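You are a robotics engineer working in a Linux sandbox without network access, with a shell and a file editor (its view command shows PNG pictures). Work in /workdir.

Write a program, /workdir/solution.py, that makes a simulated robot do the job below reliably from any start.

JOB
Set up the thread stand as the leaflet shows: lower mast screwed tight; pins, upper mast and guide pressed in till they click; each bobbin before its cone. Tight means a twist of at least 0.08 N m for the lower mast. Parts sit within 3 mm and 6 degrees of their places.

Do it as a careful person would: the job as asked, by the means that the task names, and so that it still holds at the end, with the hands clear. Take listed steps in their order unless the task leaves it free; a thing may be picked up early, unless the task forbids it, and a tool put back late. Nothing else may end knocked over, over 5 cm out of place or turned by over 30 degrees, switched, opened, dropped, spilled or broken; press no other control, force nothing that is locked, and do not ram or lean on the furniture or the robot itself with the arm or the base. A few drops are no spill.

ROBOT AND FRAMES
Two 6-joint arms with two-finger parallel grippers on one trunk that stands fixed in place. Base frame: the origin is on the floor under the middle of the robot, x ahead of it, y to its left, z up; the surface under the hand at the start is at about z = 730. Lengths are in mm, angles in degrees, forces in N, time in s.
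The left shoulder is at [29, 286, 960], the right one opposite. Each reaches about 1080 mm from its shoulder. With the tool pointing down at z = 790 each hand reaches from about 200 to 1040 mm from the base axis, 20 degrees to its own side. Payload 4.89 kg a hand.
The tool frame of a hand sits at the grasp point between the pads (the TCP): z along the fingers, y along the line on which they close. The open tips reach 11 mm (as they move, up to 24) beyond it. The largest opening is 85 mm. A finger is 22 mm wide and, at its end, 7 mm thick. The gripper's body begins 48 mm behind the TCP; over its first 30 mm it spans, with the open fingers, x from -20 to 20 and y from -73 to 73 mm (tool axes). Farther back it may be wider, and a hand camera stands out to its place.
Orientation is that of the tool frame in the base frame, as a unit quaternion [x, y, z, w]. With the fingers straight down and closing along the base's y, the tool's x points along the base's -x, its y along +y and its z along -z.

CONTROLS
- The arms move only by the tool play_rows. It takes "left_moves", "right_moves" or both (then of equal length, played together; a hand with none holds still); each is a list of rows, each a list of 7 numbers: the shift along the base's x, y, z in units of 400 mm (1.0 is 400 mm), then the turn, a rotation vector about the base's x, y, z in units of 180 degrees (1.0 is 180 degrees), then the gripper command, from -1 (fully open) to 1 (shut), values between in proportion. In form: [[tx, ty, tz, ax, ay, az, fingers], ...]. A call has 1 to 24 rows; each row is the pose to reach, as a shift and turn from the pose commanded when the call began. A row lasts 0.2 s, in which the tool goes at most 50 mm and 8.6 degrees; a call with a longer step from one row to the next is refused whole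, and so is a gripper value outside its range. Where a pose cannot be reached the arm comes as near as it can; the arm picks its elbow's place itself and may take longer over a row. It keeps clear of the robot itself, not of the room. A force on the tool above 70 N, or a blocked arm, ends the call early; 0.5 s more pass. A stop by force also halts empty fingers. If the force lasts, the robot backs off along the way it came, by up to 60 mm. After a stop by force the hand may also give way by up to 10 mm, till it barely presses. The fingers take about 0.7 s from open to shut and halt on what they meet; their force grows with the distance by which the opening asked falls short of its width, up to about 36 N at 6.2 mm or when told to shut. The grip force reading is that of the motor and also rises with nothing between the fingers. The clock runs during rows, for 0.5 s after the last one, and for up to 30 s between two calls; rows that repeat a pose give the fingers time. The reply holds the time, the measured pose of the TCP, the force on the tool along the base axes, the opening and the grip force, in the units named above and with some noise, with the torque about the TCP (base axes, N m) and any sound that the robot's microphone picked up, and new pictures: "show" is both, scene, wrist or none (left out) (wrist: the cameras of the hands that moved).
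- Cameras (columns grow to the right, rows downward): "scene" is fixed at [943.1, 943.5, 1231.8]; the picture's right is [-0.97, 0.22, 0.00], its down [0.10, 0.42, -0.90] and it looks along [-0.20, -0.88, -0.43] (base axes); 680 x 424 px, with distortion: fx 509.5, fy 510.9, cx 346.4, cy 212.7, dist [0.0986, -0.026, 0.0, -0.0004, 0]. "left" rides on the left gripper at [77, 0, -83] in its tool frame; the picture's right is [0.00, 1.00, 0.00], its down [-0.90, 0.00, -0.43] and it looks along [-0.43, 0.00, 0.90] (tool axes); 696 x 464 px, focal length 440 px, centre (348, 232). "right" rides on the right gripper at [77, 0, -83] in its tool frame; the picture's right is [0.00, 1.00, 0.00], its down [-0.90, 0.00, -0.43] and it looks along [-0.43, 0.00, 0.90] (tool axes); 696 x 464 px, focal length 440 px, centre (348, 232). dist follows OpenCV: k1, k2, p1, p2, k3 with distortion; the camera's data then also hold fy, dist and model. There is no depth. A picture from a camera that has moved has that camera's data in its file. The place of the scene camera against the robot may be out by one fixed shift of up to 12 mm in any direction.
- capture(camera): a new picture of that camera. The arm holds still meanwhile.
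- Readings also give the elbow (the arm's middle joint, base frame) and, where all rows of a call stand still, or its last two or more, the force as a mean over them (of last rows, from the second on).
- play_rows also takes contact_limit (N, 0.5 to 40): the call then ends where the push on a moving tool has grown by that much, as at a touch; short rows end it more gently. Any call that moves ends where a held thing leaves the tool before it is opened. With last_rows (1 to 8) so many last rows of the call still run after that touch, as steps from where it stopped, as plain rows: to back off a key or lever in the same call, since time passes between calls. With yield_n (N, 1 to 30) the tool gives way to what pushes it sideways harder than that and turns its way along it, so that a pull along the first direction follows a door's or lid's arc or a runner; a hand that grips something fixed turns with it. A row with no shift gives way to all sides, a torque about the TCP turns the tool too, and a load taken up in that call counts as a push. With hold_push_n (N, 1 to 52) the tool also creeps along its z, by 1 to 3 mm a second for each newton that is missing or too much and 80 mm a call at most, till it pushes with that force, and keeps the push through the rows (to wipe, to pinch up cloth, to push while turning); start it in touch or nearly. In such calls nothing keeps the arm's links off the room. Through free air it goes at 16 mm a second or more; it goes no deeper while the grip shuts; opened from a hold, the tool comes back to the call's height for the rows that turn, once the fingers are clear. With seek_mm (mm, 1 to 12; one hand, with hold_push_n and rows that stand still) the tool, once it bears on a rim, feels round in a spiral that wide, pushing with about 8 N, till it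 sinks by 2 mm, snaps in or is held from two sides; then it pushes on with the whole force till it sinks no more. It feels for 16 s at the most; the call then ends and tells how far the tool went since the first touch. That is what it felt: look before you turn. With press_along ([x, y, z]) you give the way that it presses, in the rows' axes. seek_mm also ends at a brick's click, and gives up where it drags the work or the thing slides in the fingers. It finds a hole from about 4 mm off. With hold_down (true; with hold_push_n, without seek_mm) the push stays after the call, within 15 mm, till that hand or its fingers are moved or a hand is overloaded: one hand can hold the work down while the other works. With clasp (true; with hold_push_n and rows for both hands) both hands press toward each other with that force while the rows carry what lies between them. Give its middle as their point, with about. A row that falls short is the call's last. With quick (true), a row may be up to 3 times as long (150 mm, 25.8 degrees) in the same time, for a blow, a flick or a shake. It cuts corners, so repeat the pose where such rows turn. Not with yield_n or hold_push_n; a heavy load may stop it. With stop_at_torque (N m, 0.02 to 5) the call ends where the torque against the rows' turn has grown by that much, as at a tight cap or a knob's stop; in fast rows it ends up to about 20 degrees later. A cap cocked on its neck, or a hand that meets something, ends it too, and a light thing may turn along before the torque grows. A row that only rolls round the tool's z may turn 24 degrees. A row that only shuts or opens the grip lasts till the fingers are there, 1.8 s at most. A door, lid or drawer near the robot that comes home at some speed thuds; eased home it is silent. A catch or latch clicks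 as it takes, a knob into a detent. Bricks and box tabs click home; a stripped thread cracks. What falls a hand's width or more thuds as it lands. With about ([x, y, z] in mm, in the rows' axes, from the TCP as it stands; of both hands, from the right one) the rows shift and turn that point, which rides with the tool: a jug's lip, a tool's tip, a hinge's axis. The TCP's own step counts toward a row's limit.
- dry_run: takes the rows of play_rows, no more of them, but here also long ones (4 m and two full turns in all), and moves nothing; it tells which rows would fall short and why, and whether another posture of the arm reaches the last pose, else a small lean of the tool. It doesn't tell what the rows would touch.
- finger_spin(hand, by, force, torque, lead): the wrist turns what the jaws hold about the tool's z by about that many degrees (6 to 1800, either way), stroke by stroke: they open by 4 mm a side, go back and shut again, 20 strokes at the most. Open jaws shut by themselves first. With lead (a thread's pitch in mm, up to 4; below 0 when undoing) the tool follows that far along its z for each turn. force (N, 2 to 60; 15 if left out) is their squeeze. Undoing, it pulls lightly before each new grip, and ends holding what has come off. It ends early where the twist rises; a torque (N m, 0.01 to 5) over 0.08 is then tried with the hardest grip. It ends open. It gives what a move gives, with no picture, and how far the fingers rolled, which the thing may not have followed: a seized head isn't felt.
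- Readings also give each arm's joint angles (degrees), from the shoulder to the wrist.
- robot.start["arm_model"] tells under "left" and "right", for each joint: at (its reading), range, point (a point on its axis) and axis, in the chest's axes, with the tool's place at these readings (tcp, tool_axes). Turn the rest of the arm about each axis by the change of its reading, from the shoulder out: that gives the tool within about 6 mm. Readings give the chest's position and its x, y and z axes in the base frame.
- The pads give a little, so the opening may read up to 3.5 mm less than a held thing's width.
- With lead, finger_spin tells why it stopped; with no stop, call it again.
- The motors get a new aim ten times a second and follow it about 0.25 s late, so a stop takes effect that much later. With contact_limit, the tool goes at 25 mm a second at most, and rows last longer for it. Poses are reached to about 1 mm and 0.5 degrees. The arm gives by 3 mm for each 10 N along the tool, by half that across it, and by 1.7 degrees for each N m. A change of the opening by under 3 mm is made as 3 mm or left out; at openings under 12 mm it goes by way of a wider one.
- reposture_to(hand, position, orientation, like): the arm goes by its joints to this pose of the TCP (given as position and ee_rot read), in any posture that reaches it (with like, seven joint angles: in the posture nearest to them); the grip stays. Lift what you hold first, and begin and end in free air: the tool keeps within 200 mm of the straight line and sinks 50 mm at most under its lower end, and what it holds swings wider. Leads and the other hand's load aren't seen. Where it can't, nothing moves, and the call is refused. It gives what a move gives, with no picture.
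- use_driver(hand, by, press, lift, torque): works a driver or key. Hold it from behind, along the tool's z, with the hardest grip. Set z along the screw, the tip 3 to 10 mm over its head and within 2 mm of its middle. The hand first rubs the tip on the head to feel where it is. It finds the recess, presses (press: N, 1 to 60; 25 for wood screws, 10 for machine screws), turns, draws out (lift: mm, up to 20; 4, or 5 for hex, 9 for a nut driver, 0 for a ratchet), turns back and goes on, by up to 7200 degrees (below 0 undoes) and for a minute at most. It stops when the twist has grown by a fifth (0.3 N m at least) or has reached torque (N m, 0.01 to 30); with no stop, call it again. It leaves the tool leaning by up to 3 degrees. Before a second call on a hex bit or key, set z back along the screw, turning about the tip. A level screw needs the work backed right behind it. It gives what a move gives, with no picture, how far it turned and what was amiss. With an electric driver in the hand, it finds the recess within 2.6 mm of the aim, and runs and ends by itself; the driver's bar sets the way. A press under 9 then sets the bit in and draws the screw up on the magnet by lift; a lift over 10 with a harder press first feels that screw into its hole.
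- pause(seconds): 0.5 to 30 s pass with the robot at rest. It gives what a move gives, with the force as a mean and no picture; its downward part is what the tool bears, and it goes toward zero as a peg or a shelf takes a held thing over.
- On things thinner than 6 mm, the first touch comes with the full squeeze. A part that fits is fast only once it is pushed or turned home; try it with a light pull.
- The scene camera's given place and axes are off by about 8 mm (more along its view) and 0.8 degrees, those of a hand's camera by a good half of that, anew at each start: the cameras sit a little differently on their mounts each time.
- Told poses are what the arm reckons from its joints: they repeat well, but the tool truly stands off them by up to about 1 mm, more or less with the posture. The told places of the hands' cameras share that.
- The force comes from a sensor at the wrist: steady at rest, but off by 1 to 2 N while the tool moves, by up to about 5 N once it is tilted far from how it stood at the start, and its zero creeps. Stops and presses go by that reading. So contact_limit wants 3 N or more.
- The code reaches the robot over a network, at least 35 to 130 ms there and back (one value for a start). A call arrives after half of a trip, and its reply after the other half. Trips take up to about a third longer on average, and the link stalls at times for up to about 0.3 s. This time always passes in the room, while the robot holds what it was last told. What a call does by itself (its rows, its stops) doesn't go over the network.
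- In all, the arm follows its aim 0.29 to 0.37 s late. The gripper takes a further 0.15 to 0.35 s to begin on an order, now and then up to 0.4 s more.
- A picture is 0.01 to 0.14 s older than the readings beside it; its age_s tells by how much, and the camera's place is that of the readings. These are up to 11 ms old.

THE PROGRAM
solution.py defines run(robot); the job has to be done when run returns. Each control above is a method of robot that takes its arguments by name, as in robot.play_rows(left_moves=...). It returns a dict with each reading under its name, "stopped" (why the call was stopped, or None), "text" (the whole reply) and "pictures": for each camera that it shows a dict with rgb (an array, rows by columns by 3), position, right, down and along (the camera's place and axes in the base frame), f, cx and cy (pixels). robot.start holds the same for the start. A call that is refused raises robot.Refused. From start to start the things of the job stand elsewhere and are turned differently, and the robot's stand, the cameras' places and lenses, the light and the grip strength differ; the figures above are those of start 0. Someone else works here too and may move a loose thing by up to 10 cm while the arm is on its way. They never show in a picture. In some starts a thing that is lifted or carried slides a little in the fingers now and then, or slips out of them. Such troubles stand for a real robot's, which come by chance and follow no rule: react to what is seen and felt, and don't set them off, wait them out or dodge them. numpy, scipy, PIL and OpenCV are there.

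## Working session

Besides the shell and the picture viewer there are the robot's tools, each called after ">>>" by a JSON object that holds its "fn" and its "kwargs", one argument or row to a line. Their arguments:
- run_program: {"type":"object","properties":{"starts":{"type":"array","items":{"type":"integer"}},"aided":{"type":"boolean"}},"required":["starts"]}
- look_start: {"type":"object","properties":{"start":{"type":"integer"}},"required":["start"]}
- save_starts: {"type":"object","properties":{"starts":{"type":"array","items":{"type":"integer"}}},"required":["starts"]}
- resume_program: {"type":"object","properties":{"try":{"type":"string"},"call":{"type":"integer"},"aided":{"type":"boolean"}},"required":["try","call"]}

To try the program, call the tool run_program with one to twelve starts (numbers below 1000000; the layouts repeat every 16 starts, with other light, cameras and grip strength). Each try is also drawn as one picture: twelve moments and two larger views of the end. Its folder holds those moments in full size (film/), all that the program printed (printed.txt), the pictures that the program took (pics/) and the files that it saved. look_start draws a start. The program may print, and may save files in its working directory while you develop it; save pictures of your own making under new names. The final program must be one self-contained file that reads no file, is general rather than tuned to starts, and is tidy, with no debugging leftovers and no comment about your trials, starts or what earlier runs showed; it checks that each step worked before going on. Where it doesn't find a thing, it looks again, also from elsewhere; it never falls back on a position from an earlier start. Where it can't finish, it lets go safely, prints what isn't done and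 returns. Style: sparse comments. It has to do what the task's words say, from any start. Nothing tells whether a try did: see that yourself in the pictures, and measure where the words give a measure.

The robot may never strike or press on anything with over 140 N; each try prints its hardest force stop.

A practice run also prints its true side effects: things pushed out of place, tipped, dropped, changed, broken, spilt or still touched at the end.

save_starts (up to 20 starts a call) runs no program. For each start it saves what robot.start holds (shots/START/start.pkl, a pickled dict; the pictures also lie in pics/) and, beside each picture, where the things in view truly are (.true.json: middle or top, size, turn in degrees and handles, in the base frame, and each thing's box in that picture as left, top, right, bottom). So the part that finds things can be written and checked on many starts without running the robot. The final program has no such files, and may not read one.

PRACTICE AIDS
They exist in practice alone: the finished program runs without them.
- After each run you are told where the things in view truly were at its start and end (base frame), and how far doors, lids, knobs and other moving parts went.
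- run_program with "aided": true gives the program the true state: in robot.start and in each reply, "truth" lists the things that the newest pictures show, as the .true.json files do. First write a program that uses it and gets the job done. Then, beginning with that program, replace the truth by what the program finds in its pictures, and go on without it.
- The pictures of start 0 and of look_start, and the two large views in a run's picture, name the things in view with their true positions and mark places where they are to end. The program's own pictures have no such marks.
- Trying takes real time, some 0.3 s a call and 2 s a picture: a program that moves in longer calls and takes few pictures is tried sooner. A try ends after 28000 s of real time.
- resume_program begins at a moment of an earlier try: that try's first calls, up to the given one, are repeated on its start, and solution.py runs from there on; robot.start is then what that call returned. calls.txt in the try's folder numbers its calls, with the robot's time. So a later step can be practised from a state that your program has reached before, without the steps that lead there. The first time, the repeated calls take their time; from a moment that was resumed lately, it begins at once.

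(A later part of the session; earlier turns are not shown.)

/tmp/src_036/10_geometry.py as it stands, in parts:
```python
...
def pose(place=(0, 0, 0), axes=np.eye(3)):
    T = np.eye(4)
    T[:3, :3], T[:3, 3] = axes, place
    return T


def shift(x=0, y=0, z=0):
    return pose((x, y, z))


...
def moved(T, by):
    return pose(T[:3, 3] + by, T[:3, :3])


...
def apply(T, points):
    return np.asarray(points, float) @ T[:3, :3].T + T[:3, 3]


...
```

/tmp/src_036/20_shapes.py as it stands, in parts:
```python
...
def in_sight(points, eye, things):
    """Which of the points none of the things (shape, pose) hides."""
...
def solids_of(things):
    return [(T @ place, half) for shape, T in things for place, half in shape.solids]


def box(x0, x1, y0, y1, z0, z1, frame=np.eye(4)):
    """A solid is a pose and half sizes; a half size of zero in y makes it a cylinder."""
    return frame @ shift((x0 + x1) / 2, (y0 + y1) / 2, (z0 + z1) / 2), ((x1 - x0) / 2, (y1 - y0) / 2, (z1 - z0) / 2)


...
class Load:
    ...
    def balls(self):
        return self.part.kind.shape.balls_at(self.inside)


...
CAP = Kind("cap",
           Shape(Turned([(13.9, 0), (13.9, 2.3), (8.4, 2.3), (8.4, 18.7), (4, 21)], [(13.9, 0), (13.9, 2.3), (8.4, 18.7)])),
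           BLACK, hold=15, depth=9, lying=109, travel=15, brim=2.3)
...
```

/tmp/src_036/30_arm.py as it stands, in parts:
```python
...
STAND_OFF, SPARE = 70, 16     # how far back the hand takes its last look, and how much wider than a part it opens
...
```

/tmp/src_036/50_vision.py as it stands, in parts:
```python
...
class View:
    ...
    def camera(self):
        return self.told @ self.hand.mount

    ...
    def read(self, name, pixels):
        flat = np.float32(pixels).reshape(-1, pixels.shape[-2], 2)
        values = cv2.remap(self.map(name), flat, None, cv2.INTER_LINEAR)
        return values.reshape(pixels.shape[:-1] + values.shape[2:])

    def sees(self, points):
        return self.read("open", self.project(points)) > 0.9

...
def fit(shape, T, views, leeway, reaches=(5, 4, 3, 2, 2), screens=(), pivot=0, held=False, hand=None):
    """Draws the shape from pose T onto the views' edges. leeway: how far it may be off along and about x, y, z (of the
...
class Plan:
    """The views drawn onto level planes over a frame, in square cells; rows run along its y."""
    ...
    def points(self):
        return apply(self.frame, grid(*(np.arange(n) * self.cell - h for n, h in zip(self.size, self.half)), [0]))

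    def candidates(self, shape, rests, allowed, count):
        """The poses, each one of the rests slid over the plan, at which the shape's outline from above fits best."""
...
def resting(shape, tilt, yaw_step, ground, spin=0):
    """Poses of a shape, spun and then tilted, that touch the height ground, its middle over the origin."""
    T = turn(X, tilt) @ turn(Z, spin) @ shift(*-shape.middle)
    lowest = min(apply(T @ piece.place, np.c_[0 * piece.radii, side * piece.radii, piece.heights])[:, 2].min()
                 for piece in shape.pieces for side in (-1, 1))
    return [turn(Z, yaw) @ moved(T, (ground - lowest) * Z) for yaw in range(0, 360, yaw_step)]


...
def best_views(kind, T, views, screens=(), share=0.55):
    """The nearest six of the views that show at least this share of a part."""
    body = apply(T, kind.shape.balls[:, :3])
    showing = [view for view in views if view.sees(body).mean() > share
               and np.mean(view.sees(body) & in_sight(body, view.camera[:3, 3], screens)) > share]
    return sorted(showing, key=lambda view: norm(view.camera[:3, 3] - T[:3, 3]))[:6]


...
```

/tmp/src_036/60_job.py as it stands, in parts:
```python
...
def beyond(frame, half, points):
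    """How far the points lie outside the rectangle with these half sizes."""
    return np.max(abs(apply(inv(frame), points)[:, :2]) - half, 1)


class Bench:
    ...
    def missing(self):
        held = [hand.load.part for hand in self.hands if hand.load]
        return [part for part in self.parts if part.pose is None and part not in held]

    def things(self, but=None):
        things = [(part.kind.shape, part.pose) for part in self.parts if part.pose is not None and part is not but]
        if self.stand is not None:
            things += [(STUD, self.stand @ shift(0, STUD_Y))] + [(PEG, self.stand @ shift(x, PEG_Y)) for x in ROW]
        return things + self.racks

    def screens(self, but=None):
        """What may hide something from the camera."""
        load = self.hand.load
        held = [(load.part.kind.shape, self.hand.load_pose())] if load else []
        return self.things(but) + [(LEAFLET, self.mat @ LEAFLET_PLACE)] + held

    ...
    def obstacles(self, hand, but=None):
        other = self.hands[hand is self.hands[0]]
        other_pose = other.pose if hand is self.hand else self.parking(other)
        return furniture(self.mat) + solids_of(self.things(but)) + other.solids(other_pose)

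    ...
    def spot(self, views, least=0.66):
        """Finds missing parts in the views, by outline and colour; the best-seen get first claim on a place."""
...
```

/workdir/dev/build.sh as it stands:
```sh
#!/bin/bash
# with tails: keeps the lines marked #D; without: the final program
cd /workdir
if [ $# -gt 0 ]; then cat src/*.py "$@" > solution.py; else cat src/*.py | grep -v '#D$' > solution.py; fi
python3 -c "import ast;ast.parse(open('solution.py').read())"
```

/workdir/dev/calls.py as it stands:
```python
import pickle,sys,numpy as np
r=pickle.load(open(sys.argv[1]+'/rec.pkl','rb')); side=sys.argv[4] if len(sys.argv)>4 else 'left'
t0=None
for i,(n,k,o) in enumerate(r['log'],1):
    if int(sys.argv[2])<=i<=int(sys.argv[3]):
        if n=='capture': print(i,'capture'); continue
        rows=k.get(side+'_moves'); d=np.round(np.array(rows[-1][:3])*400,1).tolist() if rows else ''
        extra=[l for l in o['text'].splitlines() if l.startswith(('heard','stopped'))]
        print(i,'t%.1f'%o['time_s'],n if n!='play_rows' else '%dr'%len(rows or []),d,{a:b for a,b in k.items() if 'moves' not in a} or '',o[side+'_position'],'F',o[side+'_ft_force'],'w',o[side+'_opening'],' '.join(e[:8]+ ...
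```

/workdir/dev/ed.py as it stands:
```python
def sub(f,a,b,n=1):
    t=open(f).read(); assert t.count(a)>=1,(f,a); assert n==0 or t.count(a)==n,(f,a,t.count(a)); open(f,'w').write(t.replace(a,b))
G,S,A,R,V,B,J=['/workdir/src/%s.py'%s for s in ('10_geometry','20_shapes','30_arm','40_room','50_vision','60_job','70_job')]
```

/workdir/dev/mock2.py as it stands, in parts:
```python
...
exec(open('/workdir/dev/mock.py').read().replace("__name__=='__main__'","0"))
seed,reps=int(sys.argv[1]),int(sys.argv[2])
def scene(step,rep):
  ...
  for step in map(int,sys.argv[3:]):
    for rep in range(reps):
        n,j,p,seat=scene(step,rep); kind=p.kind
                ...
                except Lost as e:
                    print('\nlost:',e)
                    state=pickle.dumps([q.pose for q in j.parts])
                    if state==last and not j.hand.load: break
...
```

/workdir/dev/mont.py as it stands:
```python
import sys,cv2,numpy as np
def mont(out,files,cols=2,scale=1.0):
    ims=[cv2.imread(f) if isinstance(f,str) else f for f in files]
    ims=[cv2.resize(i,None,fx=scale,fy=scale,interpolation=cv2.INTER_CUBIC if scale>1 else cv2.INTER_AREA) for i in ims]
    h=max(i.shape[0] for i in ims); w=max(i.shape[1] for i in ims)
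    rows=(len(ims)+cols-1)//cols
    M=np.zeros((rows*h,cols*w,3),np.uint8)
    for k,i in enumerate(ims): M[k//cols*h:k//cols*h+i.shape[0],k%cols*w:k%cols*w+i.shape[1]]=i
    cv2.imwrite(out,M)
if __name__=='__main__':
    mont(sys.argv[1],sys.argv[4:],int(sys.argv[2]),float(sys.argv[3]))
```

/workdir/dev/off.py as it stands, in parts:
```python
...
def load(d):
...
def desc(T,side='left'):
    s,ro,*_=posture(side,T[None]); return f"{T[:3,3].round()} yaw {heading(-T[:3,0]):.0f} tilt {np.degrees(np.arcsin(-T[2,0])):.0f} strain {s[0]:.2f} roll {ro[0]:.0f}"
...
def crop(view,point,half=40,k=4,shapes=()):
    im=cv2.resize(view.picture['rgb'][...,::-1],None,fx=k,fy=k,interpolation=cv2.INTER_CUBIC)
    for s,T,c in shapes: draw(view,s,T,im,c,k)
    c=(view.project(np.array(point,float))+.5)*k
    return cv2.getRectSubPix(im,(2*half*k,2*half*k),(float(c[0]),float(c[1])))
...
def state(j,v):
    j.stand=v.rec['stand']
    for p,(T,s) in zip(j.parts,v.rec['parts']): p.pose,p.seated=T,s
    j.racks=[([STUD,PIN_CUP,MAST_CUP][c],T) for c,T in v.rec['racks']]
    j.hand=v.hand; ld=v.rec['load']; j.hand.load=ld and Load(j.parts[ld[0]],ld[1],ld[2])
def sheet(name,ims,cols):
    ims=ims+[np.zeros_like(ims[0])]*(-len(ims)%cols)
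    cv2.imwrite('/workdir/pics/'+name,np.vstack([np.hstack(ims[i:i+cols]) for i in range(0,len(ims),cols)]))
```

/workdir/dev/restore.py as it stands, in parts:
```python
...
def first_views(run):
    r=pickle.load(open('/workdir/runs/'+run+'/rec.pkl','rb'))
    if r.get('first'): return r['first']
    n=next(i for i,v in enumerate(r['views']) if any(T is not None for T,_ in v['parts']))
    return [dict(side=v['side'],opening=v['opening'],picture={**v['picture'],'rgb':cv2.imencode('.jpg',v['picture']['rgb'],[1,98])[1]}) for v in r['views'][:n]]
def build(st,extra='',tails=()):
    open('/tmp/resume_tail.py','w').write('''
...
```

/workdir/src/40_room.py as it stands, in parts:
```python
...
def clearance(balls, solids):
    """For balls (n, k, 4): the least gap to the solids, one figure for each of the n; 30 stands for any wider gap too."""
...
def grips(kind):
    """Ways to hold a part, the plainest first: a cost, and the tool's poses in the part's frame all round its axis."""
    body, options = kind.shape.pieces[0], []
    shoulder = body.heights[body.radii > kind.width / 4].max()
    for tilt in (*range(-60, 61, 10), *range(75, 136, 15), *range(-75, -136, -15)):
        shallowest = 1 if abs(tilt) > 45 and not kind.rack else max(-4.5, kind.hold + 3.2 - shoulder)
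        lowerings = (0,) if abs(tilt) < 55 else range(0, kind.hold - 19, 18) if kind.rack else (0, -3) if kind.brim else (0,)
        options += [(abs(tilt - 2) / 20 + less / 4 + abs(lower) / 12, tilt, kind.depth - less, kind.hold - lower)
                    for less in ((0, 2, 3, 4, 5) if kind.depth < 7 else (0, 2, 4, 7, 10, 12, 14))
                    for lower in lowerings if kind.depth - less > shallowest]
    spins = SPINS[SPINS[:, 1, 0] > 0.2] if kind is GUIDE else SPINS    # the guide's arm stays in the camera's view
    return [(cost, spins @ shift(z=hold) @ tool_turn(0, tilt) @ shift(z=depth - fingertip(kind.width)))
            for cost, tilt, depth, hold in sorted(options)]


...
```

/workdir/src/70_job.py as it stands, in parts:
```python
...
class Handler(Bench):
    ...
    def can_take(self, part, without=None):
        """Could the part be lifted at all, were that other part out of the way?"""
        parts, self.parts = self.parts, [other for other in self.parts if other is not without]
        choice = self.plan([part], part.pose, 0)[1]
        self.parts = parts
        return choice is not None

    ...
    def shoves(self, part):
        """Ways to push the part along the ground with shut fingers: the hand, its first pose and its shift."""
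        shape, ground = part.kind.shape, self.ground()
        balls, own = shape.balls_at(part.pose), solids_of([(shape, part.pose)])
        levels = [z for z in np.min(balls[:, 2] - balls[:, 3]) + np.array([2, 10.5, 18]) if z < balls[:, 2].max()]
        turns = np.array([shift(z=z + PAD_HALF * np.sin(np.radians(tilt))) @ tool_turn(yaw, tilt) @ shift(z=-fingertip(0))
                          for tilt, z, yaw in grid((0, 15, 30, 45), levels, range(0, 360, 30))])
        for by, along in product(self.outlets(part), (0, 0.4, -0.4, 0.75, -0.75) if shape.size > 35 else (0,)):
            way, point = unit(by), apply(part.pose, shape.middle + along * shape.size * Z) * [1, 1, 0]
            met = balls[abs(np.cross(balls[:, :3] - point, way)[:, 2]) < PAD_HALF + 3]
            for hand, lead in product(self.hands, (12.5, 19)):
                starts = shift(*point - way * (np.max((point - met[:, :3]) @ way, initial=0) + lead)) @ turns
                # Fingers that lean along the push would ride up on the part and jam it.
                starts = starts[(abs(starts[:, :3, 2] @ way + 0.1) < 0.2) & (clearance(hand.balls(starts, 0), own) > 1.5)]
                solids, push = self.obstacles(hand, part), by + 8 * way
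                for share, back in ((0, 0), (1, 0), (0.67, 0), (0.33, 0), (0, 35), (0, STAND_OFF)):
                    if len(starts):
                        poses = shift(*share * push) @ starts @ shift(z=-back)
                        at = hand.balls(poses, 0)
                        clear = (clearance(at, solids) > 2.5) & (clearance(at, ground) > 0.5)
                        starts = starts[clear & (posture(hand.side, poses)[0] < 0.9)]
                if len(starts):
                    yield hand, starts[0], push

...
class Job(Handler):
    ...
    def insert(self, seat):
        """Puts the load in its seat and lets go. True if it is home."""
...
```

```bash
cd /workdir && python3 dev/calls.py runs/039_start124 415 421 | cut -c1-220; echo; python3 dev/calls.py runs/039_start121 358 364 | cut -c1-220; echo; python3 dev/calls.py runs/039_start126 593 599 | cut -c1-220; cat > /tmp/v.py <<'EOF'
exec(open('/workdir/dev/off.py').read())
ims=[]
for d,ns,p in (('124',(131,132,133),(62,-126,10)),('121',(112,113,114),(12,101,10)),('126',(212,213,214),(98,-71,26)),('125',(104,105,106),(-16,7,22))):
    j,V,r=load('runs/039_start'+d)
    P=apply(j.mat,p)
    if d=='126': ns=sorted([i for i in range(190,215) if V[i].sees(P[None])[0]],key=lambda i:-np.mean(in_sight(P[None],V[i].camera[:3,3],(state(j,V[i]),j.things())[1])))[:3]
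    ims+=[crop(V[n],P,80,2) for n in ns]
    if d=='126':
        print([ (t['name'],apply(inv(j.mat),t['centre']).round(),t.get('tilt')) for v in V[215:280] for t in v.rec['truth'] or [] if 'cap' in t['name'] and t['centre'][2]<850][:5])
sheet('v.png',ims,3)
EOF
OMP_NUM_THREADS=1 python3 /tmp/v.py
```

```text
415 capture
416 t963.8 21r [-116.6, -96.9, -76.6]  [362.3, 481.3, 850.0] F [0.9, -0.2, -0.1] w 0.0 
417 t967.8 16r [0.0, 0.0, -70.0] {'contact_limit': 5} [362.8, 481.7, 779.7] F [0.5, -0.3, -0.1] w 0.0 
418 t969.3 24r [0.0, -92.4, 0.0] {'contact_limit': 5} [362.2, 474.7, 781.2] F [0.4, 0.6, 2.5] w 0.0 stopped ..as far along as the tool got
419 t970.4 2r [0.0, 5.0, 0.0]  [362.4, 479.1, 779.9] F [0.1, -0.6, -0.6] w 0.0 
420 t972.7 8r [0.2, -0.1, 70.0]  [362.5, 479.2, 850.1] F [0.0, -0.2, -0.8] w 0.0 
421 t974.2 1r [0.0, 0.0, 0.0]  [362.5, 479.2, 850.0] F [0.2, 0.2, -0.9] w 32.9 

358 capture
359 t810.5 24r [42.2, -111.8, -68.1]  [833.8, 22.8, 849.5] F [0.3, -0.2, 0.4] w 0.0 
360 t814.5 16r [0.0, 0.0, -70.0] {'contact_limit': 5} [834.0, 22.8, 779.9] F [-0.1, -0.3, 0.3] w 0.0 
361 t816.8 22r [-20.2, -75.3, 0.0] {'contact_limit': 5} [827.8, 0.0, 780.9] F [-0.2, -0.7, 2.6] w 0.0 stopped ..as far along as the tool got
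362 t817.9 2r [1.3, 4.8, 0.0]  [828.7, 5.6, 779.5] F [-0.4, -0.6, 0.6] w 0.0 
363 t820.3 8r [0.2, 0.8, 70.0]  [829.3, 6.5, 849.7] F [0.2, -0.1, 0.0] w 0.0 
364 t821.8 1r [0.0, 0.0, 0.0]  [829.3, 6.5, 849.7] F [0.3, -0.3, 0.0] w 32.8 

593 t1390.6 24r [-70.3, -137.7, -54.7]  [373.1, 474.3, 865.8] F [0.7, 0.2, -0.2] w 0.0 
594 t1394.5 16r [0.0, 0.0, -70.0] {'contact_limit': 5} [374.0, 474.5, 795.7] F [0.9, -0.2, -0.2] w 0.0 
595 t1396.9 24r [23.9, -89.3, 0.0] {'contact_limit': 5} [379.7, 450.7, 796.6] F [-0.1, 0.1, 2.0] w 0.0 stopped ..as far along as the tool got
596 t1398.0 2r [-1.3, 4.8, 0.0]  [378.3, 455.5, 796.0] F [0.8, -0.7, 0.1] w 0.0 
597 t1400.3 8r [0.1, 0.4, 70.0]  [379.1, 455.5, 865.6] F [0.5, -0.2, -0.7] w 0.0 
598 t1401.7 1r [0.0, 0.0, 0.0]  [379.1, 455.5, 865.6] F [0.4, -0.2, -0.6] w 32.8 
599 t1404.2 9r [4.5, 143.7, 89.2]  [383.0, 599.4, 954.3] F [0.8, -0.7, 0.8] w 32.8 
[('spool cap', array([111., -62.,  27.]), 107), ('spool cap', array([111., -62.,  27.]), 107), ('spool cap', array([111., -62.,  27.]), 107), ('spool cap', array([111., -62.,  27.]), 107), ('spool cap', array([111., -62.,  27.]), 107)]
```

View /workdir/pics/v.png

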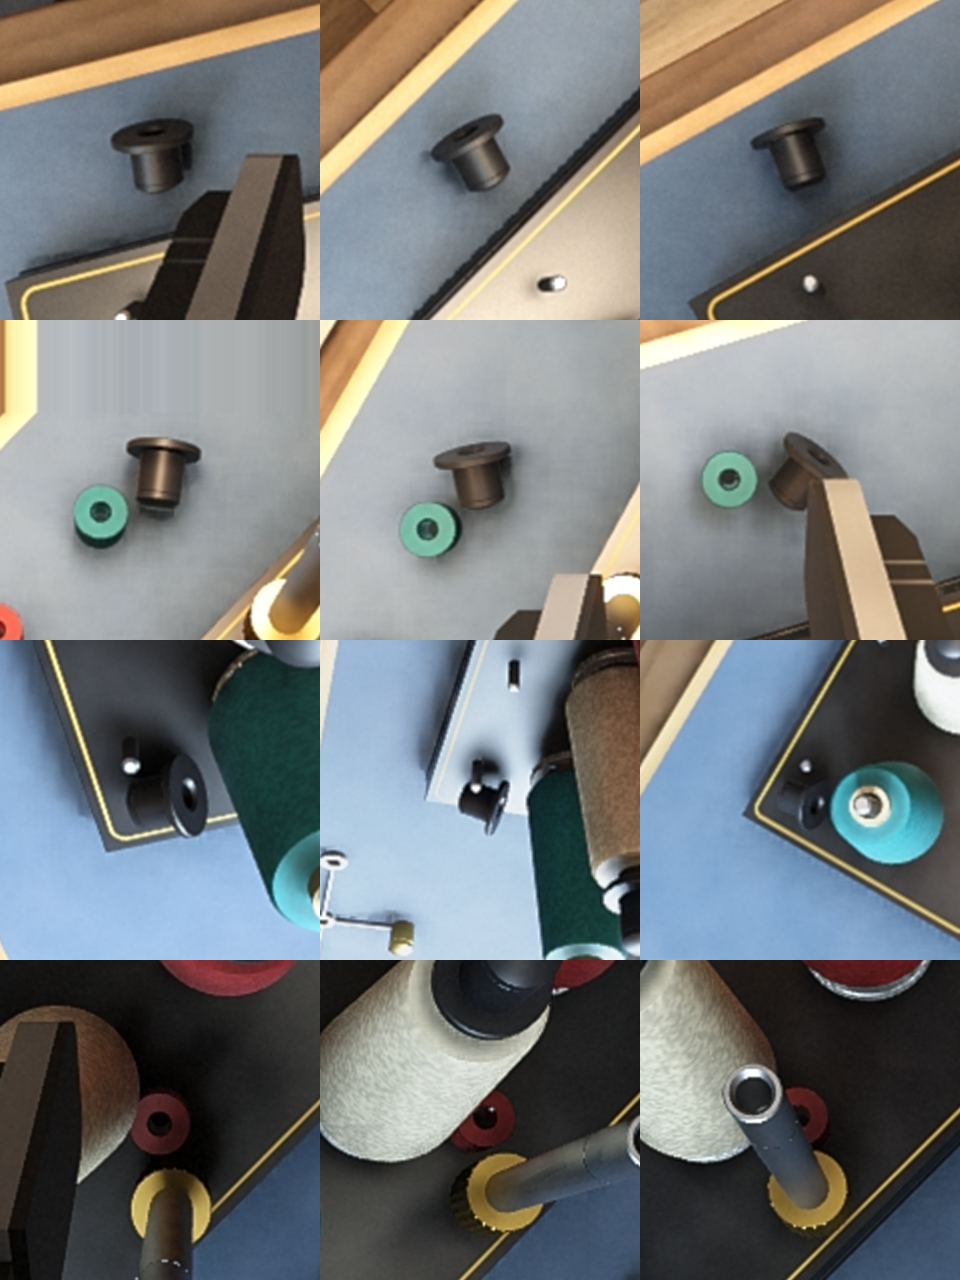

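```bash
cd /workdir && cat dev/why.py; cat > /tmp/v2.py <<'EOF'
exec(open('/workdir/dev/off.py').read())
for d,n in (('124',130),('121',111),('126',214)):
    j,V,r=load('runs/039_start'+d)
    sp=[s for s in r['spots'] if s['view']==n+1][-1]
    v=V[n]; state(j,v); j.hand.load=None; j.hand.pose=j.hand.aim=v.tool
    for h in j.hands: h.calibrated=True
    j.first_views=[]
    import io,contextlib
    for p,(T,s) in zip(j.parts,sp['parts']): p.pose,p.seated=T,s
    miss=j.missing(); j.spot(V[n+1-sp['n']:n+1],sp['least']); p=miss[0]
    print(d,p.pose[:3,3],(inv(j.mat)@p.pose)[:3,2],'can take',j.can_take(p))
    pickle.dump(([(q.pose,q.seated) for q in j.parts],j.parts.index(p),n),open('/tmp/c%s.pkl'%d,'wb'))
    h=j.hand; kind=p.kind
    solids,ground=j.obstacles(h,p),j.ground()
    if beyond(j.stand,(123,73),[p.pose[:3,3]])>0: solids+=ground[2:]
    brim=[box(-30,30,-30,30,0,kind.brim,p.pose)]; own=solids_of([(kind.shape,p.pose)])
    for cost,G in grips(kind):
        tools=p.pose@G; i=np.argmin(tools[:,2,2]); T=tools[i]
        if T[2,2]>-.8: continue
        b=h.balls(T[None],kind.width+SPARE); b8=h.balls(T[None],kind.width+8)
        way=np.array([T@shift(z=-x) for x in np.linspace(0,70,4)]+[moved(T,35*Z)])
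        print('  %.1f tilt %.0f'%(cost,np.degrees(np.arctan2(-G[0][2,0],-G[0][2,2]))),desc(T),'ground %.1f brim %.1f own %.1f solids %.1f'%(clearance(b8,ground)[0],clearance(b8,brim)[0],clearance(b,own)[0],clearance(h.balls(way,kind.width+SPARE),solids).min()))
EOF
OMP_NUM_THREADS=1 python3 /tmp/v2.py 2>&1 | awk 'NR<70' | cut -c1-170
```

```text
"""why.py seed step:rep ... : draws the scene from above and counts the ways to take the part"""
import sys
args=sys.argv[2:]; sys.argv=[sys.argv[0],sys.argv[1],'1']
exec(open('/workdir/dev/mock2.py').read().replace("__name__=='__main__':\n  for step","0:\n  for step"))
ims=[]
for a in args:
    step,rep=map(int,a.split(':')); n,j,p,seat=scene(step,rep); j.hand=j.hands[0]; c=apply(inv(j.mat),apply(p.pose,p.kind.shape.middle))
    im=np.full((400,400,3),255,np.uint8); px=lambda w:tuple(int(x) for x in (apply(inv(j.mat),w)-c)[:2]*[1,-1]+200)
    for F,(x,y) in ((j.mat,(430,165)),(j.stand,(123,73))): cv2.polylines(im,[np.array([px(apply(F,[sx*x,sy*y,0])) for sx,sy in ((1,1),(1,-1),(-1,-1),(-1,1))])],True,(0,0,0))
    cv2.line(im,px(apply(j.mat,[-213,171,0])),px(apply(j.mat,[213,171,0])),(0,150,0),2)
    for sh,T in j.things():
        for b in sh.balls_at(T): cv2.circle(im,px(b[:3]),3,(0,0,255) if T is p.pose else (int(max(0,200-2*(b[2]-738))),)*3,-1)
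    cv2.line(im,(200,200),px(SHOULDERS['left']),(255,0,0)); cv2.putText(im,'%s L%d %s'%(a,n,p.kind.name),(5,15),0,.5,(0,0,0)); ims.append(im)
    for h in j.hands:
        ways={}
        for cost,g in grips(p.kind):
            t=round(np.degrees(np.arcsin(np.clip(-g[0,2,0],-1,1)))); k=j.judge(h,p,p.pose,25)(g).min()
            if np.isfinite(k): ways[t]=round(min(ways.get(t,99),float(k)),1)
        print(a,p.kind.name,h.side,ways)
sheet('a.png',ims,4)
  spot cap 0.89 [  62. -126.   10.] 109
124 [352.96 458.5  752.46] [ 0.18  0.93 -0.32] can take False
  3.6 tilt 75 [375. 454. 760.] yaw -11 tilt -34 strain 0.00 roll -25 ground -4.3 brim -0.2 own 3.2 solids -30.0
  3.9 tilt -75 [375. 454. 760.] yaw 169 tilt 34 strain 0.24 roll 155 ground -4.3 brim -0.2 own 3.2 solids -30.0
  3.9 tilt 75 [378. 454. 759.] yaw -11 tilt -34 strain 0.00 roll -25 ground -5.3 brim 2.8 own 4.4 solids -32.7
  4.1 tilt -75 [378. 454. 759.] yaw 169 tilt 34 strain 0.25 roll 155 ground -5.3 brim 2.8 own 4.4 solids -32.7
  4.2 tilt 75 [376. 454. 762.] yaw -11 tilt -34 strain 0.00 roll -25 ground -2.7 brim 0.3 own 2.8 solids -31.0
  4.3 tilt -75 [376. 454. 762.] yaw 169 tilt 34 strain 0.24 roll 155 ground -2.7 brim 0.3 own 2.8 solids -31.0
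  4.4 tilt 75 [379. 454. 761.] yaw -11 tilt -34 strain 0.00 roll -25 ground -3.7 brim 3.3 own 4.5 solids -33.8
  4.4 tilt 90 [372. 455. 762.] yaw -11 tilt -19 strain 0.00 roll -32 ground -2.8 brim 1.7 own 4.5 solids -12.4
  4.6 tilt -90 [372. 455. 762.] yaw 169 tilt 19 strain 0.00 roll 148 ground -2.8 brim 1.7 own 4.5 solids -21.4
  4.6 tilt -75 [379. 454. 761.] yaw 169 tilt 34 strain 0.25 roll 155 ground -3.7 brim 3.3 own 4.5 solids -33.8
  4.7 tilt 75 [377. 454. 763.] yaw -11 tilt -34 strain 0.00 roll -25 ground -1.0 brim 0.9 own 2.7 solids -31.8
  4.7 tilt 90 [374. 454. 761.] yaw -11 tilt -19 strain 0.00 roll -32 ground -3.8 brim 3.8 own 6.4 solids -13.3
  4.8 tilt -90 [374. 454. 761.] yaw 169 tilt 19 strain 0.00 roll 148 ground -3.8 brim 3.8 own 6.4 solids -20.9
  4.8 tilt -75 [377. 454. 763.] yaw 169 tilt 34 strain 0.25 roll 155 ground -1.0 brim 0.9 own 2.7 solids -31.8
  4.9 tilt 75 [380. 453. 762.] yaw -11 tilt -34 strain 0.00 roll -25 ground -2.0 brim 3.9 own 4.8 solids -34.7
  4.9 tilt 90 [372. 455. 764.] yaw -11 tilt -19 strain 0.00 roll -32 ground -0.9 brim 1.7 own 4.0 solids -12.0
  5.1 tilt -90 [372. 455. 764.] yaw 169 tilt 19 strain 0.00 roll 148 ground -0.9 brim 1.7 own 4.0 solids -20.9
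  5.1 tilt -75 [380. 453. 762.] yaw 169 tilt 34 strain 0.25 roll 155 ground -2.0 brim 3.9 own 4.8 solids -34.7
  5.2 tilt 90 [375. 454. 763.] yaw -11 tilt -19 strain 0.00 roll -32 ground -1.9 brim 4.7 own 5.9 solids -11.4
  5.2 tilt 105 [368. 456. 762.] yaw -11 tilt -4 strain 0.37 roll -41 ground -0.4 brim -5.0 own 4.1 solids 7.3
  5.3 tilt -105 [368. 456. 762.] yaw 169 tilt 4 strain 0.37 roll 139 ground -0.4 brim -5.0 own 4.1 solids -21.0
  5.3 tilt -90 [375. 454. 763.] yaw 169 tilt 19 strain 0.00 roll 148 ground -1.9 brim 4.7 own 5.9 solids -19.4
  5.4 tilt 75 [379. 454. 766.] yaw -11 tilt -34 strain 0.00 roll -25 ground 1.5 brim 1.6 own 3.2 solids -32.3
  5.4 tilt 90 [373. 455. 766.] yaw -11 tilt -19 strain 0.00 roll -32 ground 1.0 brim 1.7 own 3.4 solids -12.6
  5.4 tilt 105 [371. 455. 762.] yaw -11 tilt -4 strain 0.35 roll -40 ground -1.4 brim -2.0 own 5.8 solids 4.5
  5.6 tilt -105 [371. 455. 762.] yaw 169 tilt 4 strain 0.35 roll 140 ground -1.4 brim -2.0 own 5.8 solids -22.1
  5.6 tilt -90 [373. 455. 766.] yaw 169 tilt 19 strain 0.00 roll 148 ground 1.0 brim 1.7 own 3.4 solids -20.2
  5.6 tilt -75 [379. 454. 766.] yaw 169 tilt 34 strain 0.25 roll 155 ground 1.5 brim 1.6 own 3.2 solids -32.3
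  5.7 tilt 75 [382. 453. 765.] yaw -11 tilt -34 strain 0.00 roll -25 ground -0.9 brim 4.6 own 5.5 solids -35.1
  5.7 tilt 90 [376. 454. 765.] yaw -11 tilt -19 strain 0.00 roll -32 ground 0.0 brim 4.7 own 5.6 solids -13.2
  5.7 tilt 105 [368. 456. 764.] yaw -11 tilt -4 strain 0.37 roll -41 ground 1.6 brim -5.5 own 4.0 solids 7.4
  5.8 tilt -105 [368. 456. 764.] yaw 169 tilt 4 strain 0.37 roll 139 ground 1.6 brim -5.5 own 4.0 solids -20.2
  5.8 tilt -90 [376. 454. 765.] yaw 169 tilt 19 strain 0.00 roll 148 ground 0.0 brim 4.7 own 5.6 solids -17.4
  5.8 tilt -75 [382. 453. 765.] yaw 169 tilt 34 strain 0.26 roll 155 ground -0.9 brim 4.6 own 5.5 solids -35.1
  5.9 tilt 105 [371. 455. 764.] yaw -11 tilt -4 strain 0.35 roll -40 ground 0.6 brim -2.5 own 6.0 solids 4.5
  5.9 tilt 120 [364. 456. 762.] yaw -11 tilt 11 strain 1.37 roll -51 ground -1.6 brim -6.4 own 3.1 solids -22.7
  6.1 tilt -120 [364. 456. 762.] yaw 169 tilt -11 strain 1.37 roll 129 ground -1.6 brim -6.4 own 3.1 solids -22.7
  6.1 tilt -105 [371. 455. 764.] yaw 169 tilt 4 strain 0.35 roll 140 ground 0.6 brim -2.5 own 6.0 solids -22.2
  6.2 tilt 90 [374. 455. 768.] yaw -11 tilt -19 strain 0.00 roll -32 ground 3.8 brim 1.7 own 3.1 solids -13.5
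  6.2 tilt 105 [368. 456. 766.] yaw -11 tilt -4 strain 0.37 roll -41 ground 3.6 brim -4.1 own 4.0 solids 7.4
  6.2 tilt 120 [367. 456. 761.] yaw -11 tilt 11 strain 1.32 roll -50 ground -2.6 brim -5.4 own 4.5 solids -20.3
  6.3 tilt -120 [367. 456. 761.] yaw 169 tilt -11 strain 1.32 roll 130 ground -2.6 brim -5.4 own 4.5 solids -20.3
  6.3 tilt -105 [368. 456. 766.] yaw 169 tilt 4 strain 0.37 roll 139 ground 3.6 brim -4.1 own 4.0 solids -20.3
  6.3 tilt -90 [374. 455. 768.] yaw 169 tilt 19 strain 0.00 roll 148 ground 3.8 brim 1.7 own 3.1 solids -19.3
  6.4 tilt 90 [377. 454. 767.] yaw -11 tilt -19 strain 0.00 roll -32 ground 2.5 brim 4.7 own 5.3 solids -16.0
  6.4 tilt 105 [371. 455. 766.] yaw -11 tilt -4 strain 0.35 roll -40 ground 2.6 brim -2.6 own 5.9 solids 4.6
  6.4 tilt 120 [364. 456. 764.] yaw -11 tilt 11 strain 1.37 roll -51 ground 0.3 brim -6.0 own 3.2 solids -22.2
  6.6 tilt -120 [364. 456. 764.] yaw 169 tilt -11 strain 1.37 roll 129 ground 0.3 brim -6.0 own 3.2 solids -22.2
  6.6 tilt -105 [371. 455. 766.] yaw 169 tilt 4 strain 0.35 roll 140 ground 2.6 brim -2.6 own 5.9 solids -22.2
  6.6 tilt -90 [377. 454. 767.] yaw 169 tilt 19 strain 0.00 roll 148 ground 2.5 brim 4.7 own 5.3 solids -16.5
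  6.7 tilt 120 [366. 456. 763.] yaw -11 tilt 11 strain 1.32 roll -50 ground -0.6 brim -5.9 own 4.3 solids -19.9
  6.7 tilt 135 [360. 457. 761.] yaw -11 tilt 26 strain 2.85 roll -66 ground -3.6 brim -6.3 own 2.8 solids -94.1
  6.8 tilt -135 [360. 457. 761.] yaw 169 tilt -26 strain 2.85 roll 114 ground -3.6 brim -6.3 own 2.8 solids -94.1
  6.8 tilt -120 [366. 456. 763.] yaw 169 tilt -11 strain 1.32 roll 130 ground -0.6 brim -5.9 own 4.3 solids -19.9
  6.9 tilt 105 [368. 456. 769.] yaw -11 tilt -4 strain 0.37 roll -41 ground 6.6 brim -4.8 own 3.8 solids 7.3
  6.9 tilt 120 [363. 457. 766.] yaw -11 tilt 11 strain 1.37 roll -51 ground 2.3 brim -5.9 own 3.4 solids -21.6
  6.9 tilt 135 [363. 457. 760.] yaw -11 tilt 26 strain 2.78 roll -65 ground -4.6 brim -5.4 own 3.0 solids -90.5
  7.1 tilt -135 [363. 457. 760.] yaw 169 tilt -26 strain 2.78 roll 115 ground -4.6 brim -5.4 own 3.0 solids -90.5
  7.1 tilt -120 [363. 457. 766.] yaw 169 tilt -11 strain 1.37 roll 129 ground 2.3 brim -5.9 own 3.4 solids -21.6
  7.1 tilt -105 [368. 456. 769.] yaw 169 tilt 4 strain 0.37 roll 139 ground 6.6 brim -4.8 own 3.8 solids -20.4
  7.2 tilt 105 [371. 455. 769.] yaw -11 tilt -4 strain 0.35 roll -40 ground 5.2 brim -3.4 own 5.9 solids 4.4
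  7.2 tilt 120 [366. 456. 765.] yaw -11 tilt 11 strain 1.32 roll -50 ground 1.3 brim -6.9 own 4.3 solids -19.4
  7.2 tilt 135 [360. 457. 763.] yaw -11 tilt 26 strain 2.87 roll -66 ground -1.8 brim -6.6 own 2.6 solids -95.2
  7.3 tilt -135 [360. 457. 763.] yaw 169 tilt -26 strain 2.87 roll 114 ground -1.8 brim -6.6 own 2.6 solids -95.2
  7.3 tilt -120 [366. 456. 765.] yaw 169 tilt -11 strain 1.32 roll 130 ground 1.3 brim -6.9 own 4.3 solids -19.4
  7.3 tilt -105 [371. 455. 769.] yaw 169 tilt 4 strain 0.35 roll 140 ground 5.2 brim -3.4 own 5.9 solids -22.3
  7.4 tilt 135 [362. 457. 762.] yaw -11 tilt 26 strain 2.80 roll -65 ground -2.8 brim -4.7 own 3.4 solids -91.6
```

```bash
cd /workdir && sed -n 60,82p runs/039_start126/printed.txt | sed 's/\[v[0-9]* c[0-9]*\] *//g' | cut -c1-200; cat > /tmp/v3.py <<'EOF'
exec(open('/workdir/dev/off.py').read())
j,V,r=load('runs/039_start126')
tr=[t for v in V[215:280] for t in v.rec['truth'] or [] if 'cap' in t['name'] and t['centre'][2]<850][0]; print(tr)
j.first_views=[]
for sp in r['spots']:
    if not 140<sp['view']<285: continue
    v=V[sp['view']-1]; state(j,v); j.hand.load=None
    for p,(T,s) in zip(j.parts,sp['parts']): p.pose,p.seated=T,s
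    j.misses=sp['misses']; views=V[sp['view']-sp['n']:sp['view']]
    if not any(p.kind is CAP for p in j.missing()): continue
    P=apply(j.mat,(111,-62,27) if sp['view']>215 else (99,-71,27))
    sc=j.screens(); best=[]
    for T0 in resting(CAP.shape,109,15,0):
        T0=moved(T0,P*[1,1,0]+Z*j.stand[2,3]); near=best_views(CAP,T0,views,sc)
        if near:
            T,s=fit(CAP.shape,T0,near,(4,4,3,6,6,4),(5,4,3,2),sc,CAP.shape.middle[2]); best.append((s,T,len(near)))
    if best:
        s,T,n=max(best,key=lambda b:b[0]); ch=[v.changes for v in views if v.changes]; bv=best_views(CAP,T,ch,sc,.4)
        new=fit(CAP.shape,T,bv,np.full(6,.3),(2,),sc)[1]
        print(sp['view'],sp['n'],'support %.2f views %d new %.2f (%d)'%(s,n,new,len(bv)),apply(inv(j.mat),apply(T,CAP.shape.middle)).round())
    else: print(sp['view'],sp['n'],'no views')
EOF
OMP_NUM_THREADS=1 python3 /tmp/v3.py 2>&1 | cut -c1-250
```

```text
 hand 0.84 0.84 [-0.3 -0.  -0.4] -0.1   stand 0.93/0.28 [ 0.2 -0.4 -0. ]  lean 0.85 [0.8 1.  0. ]  sunk 7.3 [-0.3  0.3]  left 0.2 [0.8, -0.1, 0.3] seat 0.81 [ 0.3 -0.6  0. ]  OK t 912
plan cap left cost 0 tilt 0 tip 6.0 close 0.82 [-0.1  0.1 -0. ] 0.0 grip 16.8/16.8 37N
 hand 0.73 0.73 [-0.4  0.  -0.3] -0.0   stand 0.93/0.34 [-0.   0.3 -0.1]  lean 0.90 [ 0.4  1.3 -0. ]  sunk 7.1 [ 0.2 -0.2]  left -0.2 [0.7, -0.4, 1.4] seat 0.88 [-0.4 -0.5 -0. ]  OK t 944
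plan cap left cost 0 tilt 10 tip 6.1 close 0.88 [ 0.2  0.4 -0.3] 0.0 grip 16.8/16.8 37N
 DROP cap [ 85. -37. 160.]
cap: dropped on purpose
 AT SEAT 0.49 [-6.9  5.2  3.5] 5.2
 lying cap 0.63 new 0.00 [-93.  41.  31.] 111
   lying cap 0.60 new 0.00 [-19.  41.  30.] 111
 cap: it is nowhere in sight
 cap: it is nowhere in sight
 spot cap 0.73 [ 98. -71.  26.] 109
   lying cap 0.66 new 0.70 [ 96. -61.  28.] 108
   TRUTH spool cap [1.1 0.4 1. ] 109
  SHOVE cap left [  31. -114.    0.] 0
cap: it first had to be freed
 lying cap 0.57 new 0.00 [ 318. -155.   12.] 104
 cap: it is nowhere in sight
 lying cap 0.58 new 0.00 [-428.  -30.    7.] 118
 cap: it is nowhere in sight
SKIP the cap could not be fitted
plan red bobbin left cost 0 tilt 10 tip 4.5 close 0.94 [-0.3  0.2  0.2] 0.0 grip 20.3/19.5 37N
 hand 0.78 0.78 [-0.1 -0.  -0.3] -0.2   stand 0.75/0.39 [ 0.5  0.  -0. ]  sunk 1.6 [0.1 0.7]  sunk 7.5 [-0.4  0.1]  left 0.2 [0.1, 0.0, -0.3] seat 0.89 [-0.5 -0.4  0.1]  OK t 1729
{'name': 'spool cap', 'centre': [387.0, 439.0, 766.0], 'size': [27.0, 28.0, 21.0], 'yaw': -91.0, 'tilt': 107, 'foot_top_z': [746.0, 785.0]}
149 17 support 0.76 views 6 new 0.75 (6) [ 98. -71.  26.]
157 25 support 0.75 views 6 new 0.74 (6) [ 98. -71.  26.]
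165 33 support 0.75 views 6 new 0.74 (6) [ 98. -71.  26.]
168 3 no views
182 17 support 0.76 views 6 new 0.75 (6) [ 98. -71.  26.]
190 25 support 0.76 views 6 new 0.75 (6) [ 98. -71.  26.]
198 33 support 0.78 views 6 new 0.74 (6) [ 98. -71.  27.]
201 3 no views
215 17 support 0.74 views 6 new 0.73 (6) [ 98. -71.  26.]
218 3 support 0.80 views 2 new 0.00 (0) [111. -64.  26.]
232 17 support 0.76 views 6 new 0.71 (6) [111. -64.  26.]
240 25 support 0.76 views 6 new 0.70 (6) [111. -64.  26.]
248 33 support 0.76 views 6 new 0.70 (6) [111. -64.  26.]
251 3 no views
265 17 support 0.73 views 6 new 0.71 (6) [111. -64.  26.]
273 25 support 0.73 views 6 new 0.70 (6) [111. -64.  26.]
281 33 support 0.75 views 6 new 0.70 (6) [111. -64.  26.]
```

```bash
cd /workdir && sed -n 150,198p src/50_vision.py; cat > /tmp/v4.py <<'EOF'
exec(open('/workdir/dev/off.py').read())
j,V,r=load('runs/039_start126')
j.first_views=[]
for sp in r['spots']:
    if sp['view'] not in (149,165,182,215,218,232,248,265): continue
    v=V[sp['view']-1]; state(j,v); j.hand.load=None
    for p,(T,s) in zip(j.parts,sp['parts']): p.pose,p.seated=T,s
    j.misses=sp['misses']; views=V[sp['view']-sp['n']:sp['view']]
    P=apply(j.mat,(111,-64,27) if sp['view']>215 else (98,-71,27))
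    changes=[v.changes for v in views if v.changes]; out=[]
    for some in (views,changes):
        if not some: continue
        plan=Plan(some,j.mat@shift(0,45),(500,270),2); pts=plan.points(); region=beyond(j.stand,(123,73),pts)<6
        free=np.ones(len(pts),bool)
        for p in j.parts:
            if p.seated: free&=norm((pts-p.pose[:3,3])[:,:2],axis=1)>p.kind.shape.pieces[0].radii.max()+5
        for allowed in (region,region&free):
            C=plan.candidates(CAP.shape,resting(CAP.shape,109,12,16),allowed,80)
            d=[norm(apply(T,CAP.shape.middle)-P) for T in C]; i=[k for k,x in enumerate(d) if x<7]
            out.append((i[0],round(d[i[0]]),(inv(j.mat)@C[i[0]])[:2,2].round(1).tolist()) if i else None)
    print(sp['view'],out)
EOF
OMP_NUM_THREADS=1 python3 /tmp/v4.py 2>&1 | cut -c1-250
```

```text
    return max(fits, key=lambda found: found[1])


class Plan:
    """The views drawn onto level planes over a frame, in square cells; rows run along its y."""
    PAD = 80

    def __init__(self, views, frame, half, cell):
        self.views, self.frame, self.half, self.cell = views, frame, np.array(half), cell
        self.size = tuple(int(2 * h / cell) + 1 for h in half)
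        self.slices = {}

    def place(self, spot):
        return self.frame @ shift(*np.array(spot) * self.cell - self.half)

    def draw(self, view, name, height=0):
        warp = view.homography(self.place((0, 0)) @ shift(z=height)) * [self.cell, self.cell, 1]
        return cv2.warpPerspective(view.map(name), warp, self.size, flags=cv2.INTER_LINEAR | cv2.WARP_INVERSE_MAP)

    def match(self, name, level, pattern, reach, yaws):
        """Slides and turns pattern(x, y) over the mean of a map, less level. Returns the best pose."""
        seen = [self.draw(view, "open") for view in self.views]
        total = sum(s * (np.minimum(self.draw(view, name), 1) - level) for s, view in zip(seen, self.views))
        plan = total / np.maximum(sum(seen), 1)
        x, y = np.meshgrid(*[np.arange(-(reach // self.cell), reach // self.cell + 1) * self.cell] * 2)
        found = []
        for yaw in yaws:
            c, s = turn(Z, yaw)[:2, 0]
            match = cv2.filter2D(plan, -1, np.float32(pattern(c * x + s * y, c * y - s * x)), borderType=cv2.BORDER_CONSTANT)
            found.append((match.max(), cv2.minMaxLoc(match)[3], yaw))
        _, spot, yaw = max(found)
        return self.place(spot) @ turn(Z, yaw)

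    def edges(self, height):
        """The edges on which the views agree at this height, as vectors of twice the gradient's angle."""
        if height not in self.slices:
            total, count = 0, 0.5
            for view in self.views:
                seen, tone = cv2.erode(self.draw(view, "open", height), None), self.draw(view, "tone", height)
                gx, gy = cv2.Sobel(tone, -1, 1, 0, scale=1 / 8), cv2.Sobel(tone, -1, 0, 1, scale=1 / 8)
                a, b = (gx * gx - gy * gy) @ np.ones(3, np.float32), (gx * gy) @ np.full(3, 2, np.float32)
                total, count = total + np.array([a, b]) * (seen / (cv2.magnitude(a, b) + 0.2)), count + seen
            self.slices[height] = np.pad(total / count, ((0, 0), (self.PAD,) * 2, (self.PAD,) * 2))
        return self.slices[height]

    def points(self):
        return apply(self.frame, grid(*(np.arange(n) * self.cell - h for n, h in zip(self.size, self.half)), [0]))

    def candidates(self, shape, rests, allowed, count):
149 [None, None, None, None]
165 [None, None, None, None]
182 [None, None, (0, 4, [-0.0, -0.9]), (0, 4, [-0.0, -0.9])]
215 [None, None, (0, 4, [-0.0, -0.9]), (0, 4, [-0.0, -0.9])]
218 [(5, 4, [-0.9, 0.3]), (5, 4, [-0.9, 0.3])]
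232 [(20, 4, [-0.9, 0.1]), (19, 4, [-0.9, 0.1]), None, None]
248 [(19, 4, [-0.9, 0.1]), (19, 4, [-0.9, 0.1]), None, None]
265 [None, None, None, None]
```

```bash
cd /workdir && OMP_NUM_THREADS=1 timeout 280 python3 dev/mock2.py 5 30 11 > /tmp/before.txt; python3 - <<'EOF'
import sys; sys.path.insert(0,'/workdir/dev')
from ed import *
sub(R,"else (0, -3) if kind.brim else (0,)","else (0, -3, -8) if kind.brim else (0,)")
sub(J,"if z < balls[:, 2].max()]","if z < balls[:, 2].mean() + 2]")
EOF
OMP_NUM_THREADS=1 timeout 280 python3 dev/mock2.py 5 30 11 > /tmp/after.txt; paste -d'\n' /tmp/before.txt /tmp/after.txt | cut -c1-170 | grep -v "^$" | awk 'NR%2{a=$0;next}{x=a;y=$0;gsub(/cpu[0-9]+/,"",x);gsub(/cpu[0-9]+/,"",y); if(x!=y||y~/FAIL/){print a; print $0; print ""}}'; grep -c ^ok /tmp/before.txt /tmp/after.txt; wc -l /tmp/before.txt /tmp/after.txt
```

```text
ok   11 0 L5 cap [177.   2.  11.] -165 cpu11 l90 l0 SHOVE cap left [ -0. -43.   0.] 0 ['it first had to be freed']
ok   11 0 L5 cap [177.   2.  11.] -165 cpu34 l75 l75  []

ok   11 1 L14 cap [ 20. -87.  27.] -165 cpu3 l50 SHOVE cap left [-83.  83.   0.] 0 ['it first had to be freed']
ok   11 1 L14 cap [ 20. -87.  27.] -165 cpu6 l75 SHOVE cap left [-59. 102.   0.] 0 ['it first had to be freed']

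ok   11 2 L9 cap [138.  -8.  11.] -165 cpu12 l90 l0 SHOVE cap left [-55. -55.   0.] 15 ['it first had to be freed']
ok   11 2 L9 cap [138.  -8.  11.] -165 cpu13 r90 r10 SHOVE cap right [-118.    0.    0.] 45 ['it first had to be freed']

ok   11 5 L5 cap [144.   6.  10.] -120 cpu2 l75 SHOVE cap left [-55. -55.   0.] 0 ['it first had to be freed']
ok   11 5 L5 cap [144.   6.  10.] -120 cpu5 l75 SHOVE cap left [-20. -75.   0.] 45 ['it first had to be freed']

ok   11 10 L1 cap [-109.  -88.   27.] 90 cpu2 l75 SHOVE cap left [  0. 118.   0.] 0 ['it first had to be freed']
ok   11 10 L1 cap [-109.  -88.   27.] 90 cpu4 l75 SHOVE cap left [  0. 118.   0.] 30 ['it first had to be freed']

FAIL 11 12 L13 cap [  83. -183.    2.] 15 cpu11  SHOVE cap left [37. 21.  0.] 0 SHOVE cap left [30. 30.  0.] 0 SHOVE cap left [30. 30.  0.] 0 SHOVE cap left [30. 30.  0.]
FAIL 11 12 L13 cap [  83. -183.    2.] 15 cpu14  SHOVE cap left [37. 21.  0.] 0 SHOVE cap left [30. 30.  0.] 0 SHOVE cap left [30. 30.  0.] 0 SHOVE cap left [30. 30.  0.]

FAIL 11 23 L2 cap [255. 195.   2.] -105 cpu15 r75 r75  ['no free way for the right hand']
FAIL 11 23 L2 cap [255. 195.   2.] -105 cpu15 r75 r75  ['no free way for the right hand']

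ok   11 28 L6 cap [113.   6.  27.] 165 cpu10 l90 l0 SHOVE cap left [ -59. -102.    0.] 0 ['it first had to be freed']
ok   11 28 L6 cap [113.   6.  27.] 165 cpu10 l90 l0 SHOVE cap left [ -59. -102.    0.] 15 ['it first had to be freed']

/tmp/before.txt:28
/tmp/after.txt:28
  30 /tmp/before.txt
  30 /tmp/after.txt
  60 total
```

```bash
cd /workdir && cat > /tmp/m4.py <<'EOF'
import sys
src=open('/workdir/dev/mock2.py').read().replace("for rep in range(reps):","for rep in [23]:").replace("print('\\nlost:',e)","import traceback; traceback.print_exc(limit=-4); print(desc(j.hand.aim,j.hand.side),bool(j.hand.load),file=sys.stderr)")
src=src.replace("seed,reps=","""_r=route
def route(h,goal,*a):
    try: return _r(h,goal,*a)
    except Lost: print('goal',desc(goal,h.side),file=sys.stderr); raise
seed,reps=""")
exec(src)
EOF
OMP_NUM_THREADS=1 python3 /tmp/m4.py 5 30 11 2>&1 | tail -30
```

```text
goal [591. 309. 816.] yaw 165 tilt -34 strain 0.22 roll -116
Traceback (most recent call last):
  File "sol", line 1316, in grip
  File "sol", line 985, in travel
  File "<string>", line 5, in route
  File "sol", line 588, in route
Lost: no free way for the right hand
[ 372.  467. 1015.] yaw -75 tilt -28 strain 0.57 roll 136 False
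goal [591. 309. 816.] yaw 165 tilt -34 strain 0.22 roll -116
Traceback (most recent call last):
  File "sol", line 1316, in grip
  File "sol", line 985, in travel
  File "<string>", line 5, in route
  File "sol", line 588, in route
Lost: no free way for the right hand
[ 372.  467. 1015.] yaw -75 tilt -28 strain 0.57 roll 136 False
FAIL 11 23 L2 cap [255. 195.   2.] -105 cpu15 r75 r75  []
```

```bash
cd /workdir && cat > /tmp/mk124.py <<'EOF'
exec(open('/workdir/dev/off.py').read())
import restore
run='039_start124'; r=pickle.load(open('runs/'+run+'/rec.pkl','rb')); parts,k,n=pickle.load(open('/tmp/c124.pkl','rb')); v=r['views'][n]
last=[o for nm,kw,o in r['log'][:v['call']] if 'left_position' in o][-1]
st=dict(mat=r['mat'],stand=v['stand'],racks=v['racks'],parts=parts,mounts=r['mounts'],cal={'left':True,'right':False},fingers={'left':85,'right':85},side='left',reply=last,first=restore.first_views(run))
print(v['call'],k,sum(s for _,s in parts))
extra='''
_d0=Job.do_step
def _d1(j,kind,seat):
    if j.done>=13: raise RuntimeError('enough')
    return _d0(j,kind,seat)
Job.do_step=_d1
'''
restore.build(st,extra)
EOF
OMP_NUM_THREADS=1 python3 /tmp/mk124.py
```

```text
415 10 12
```

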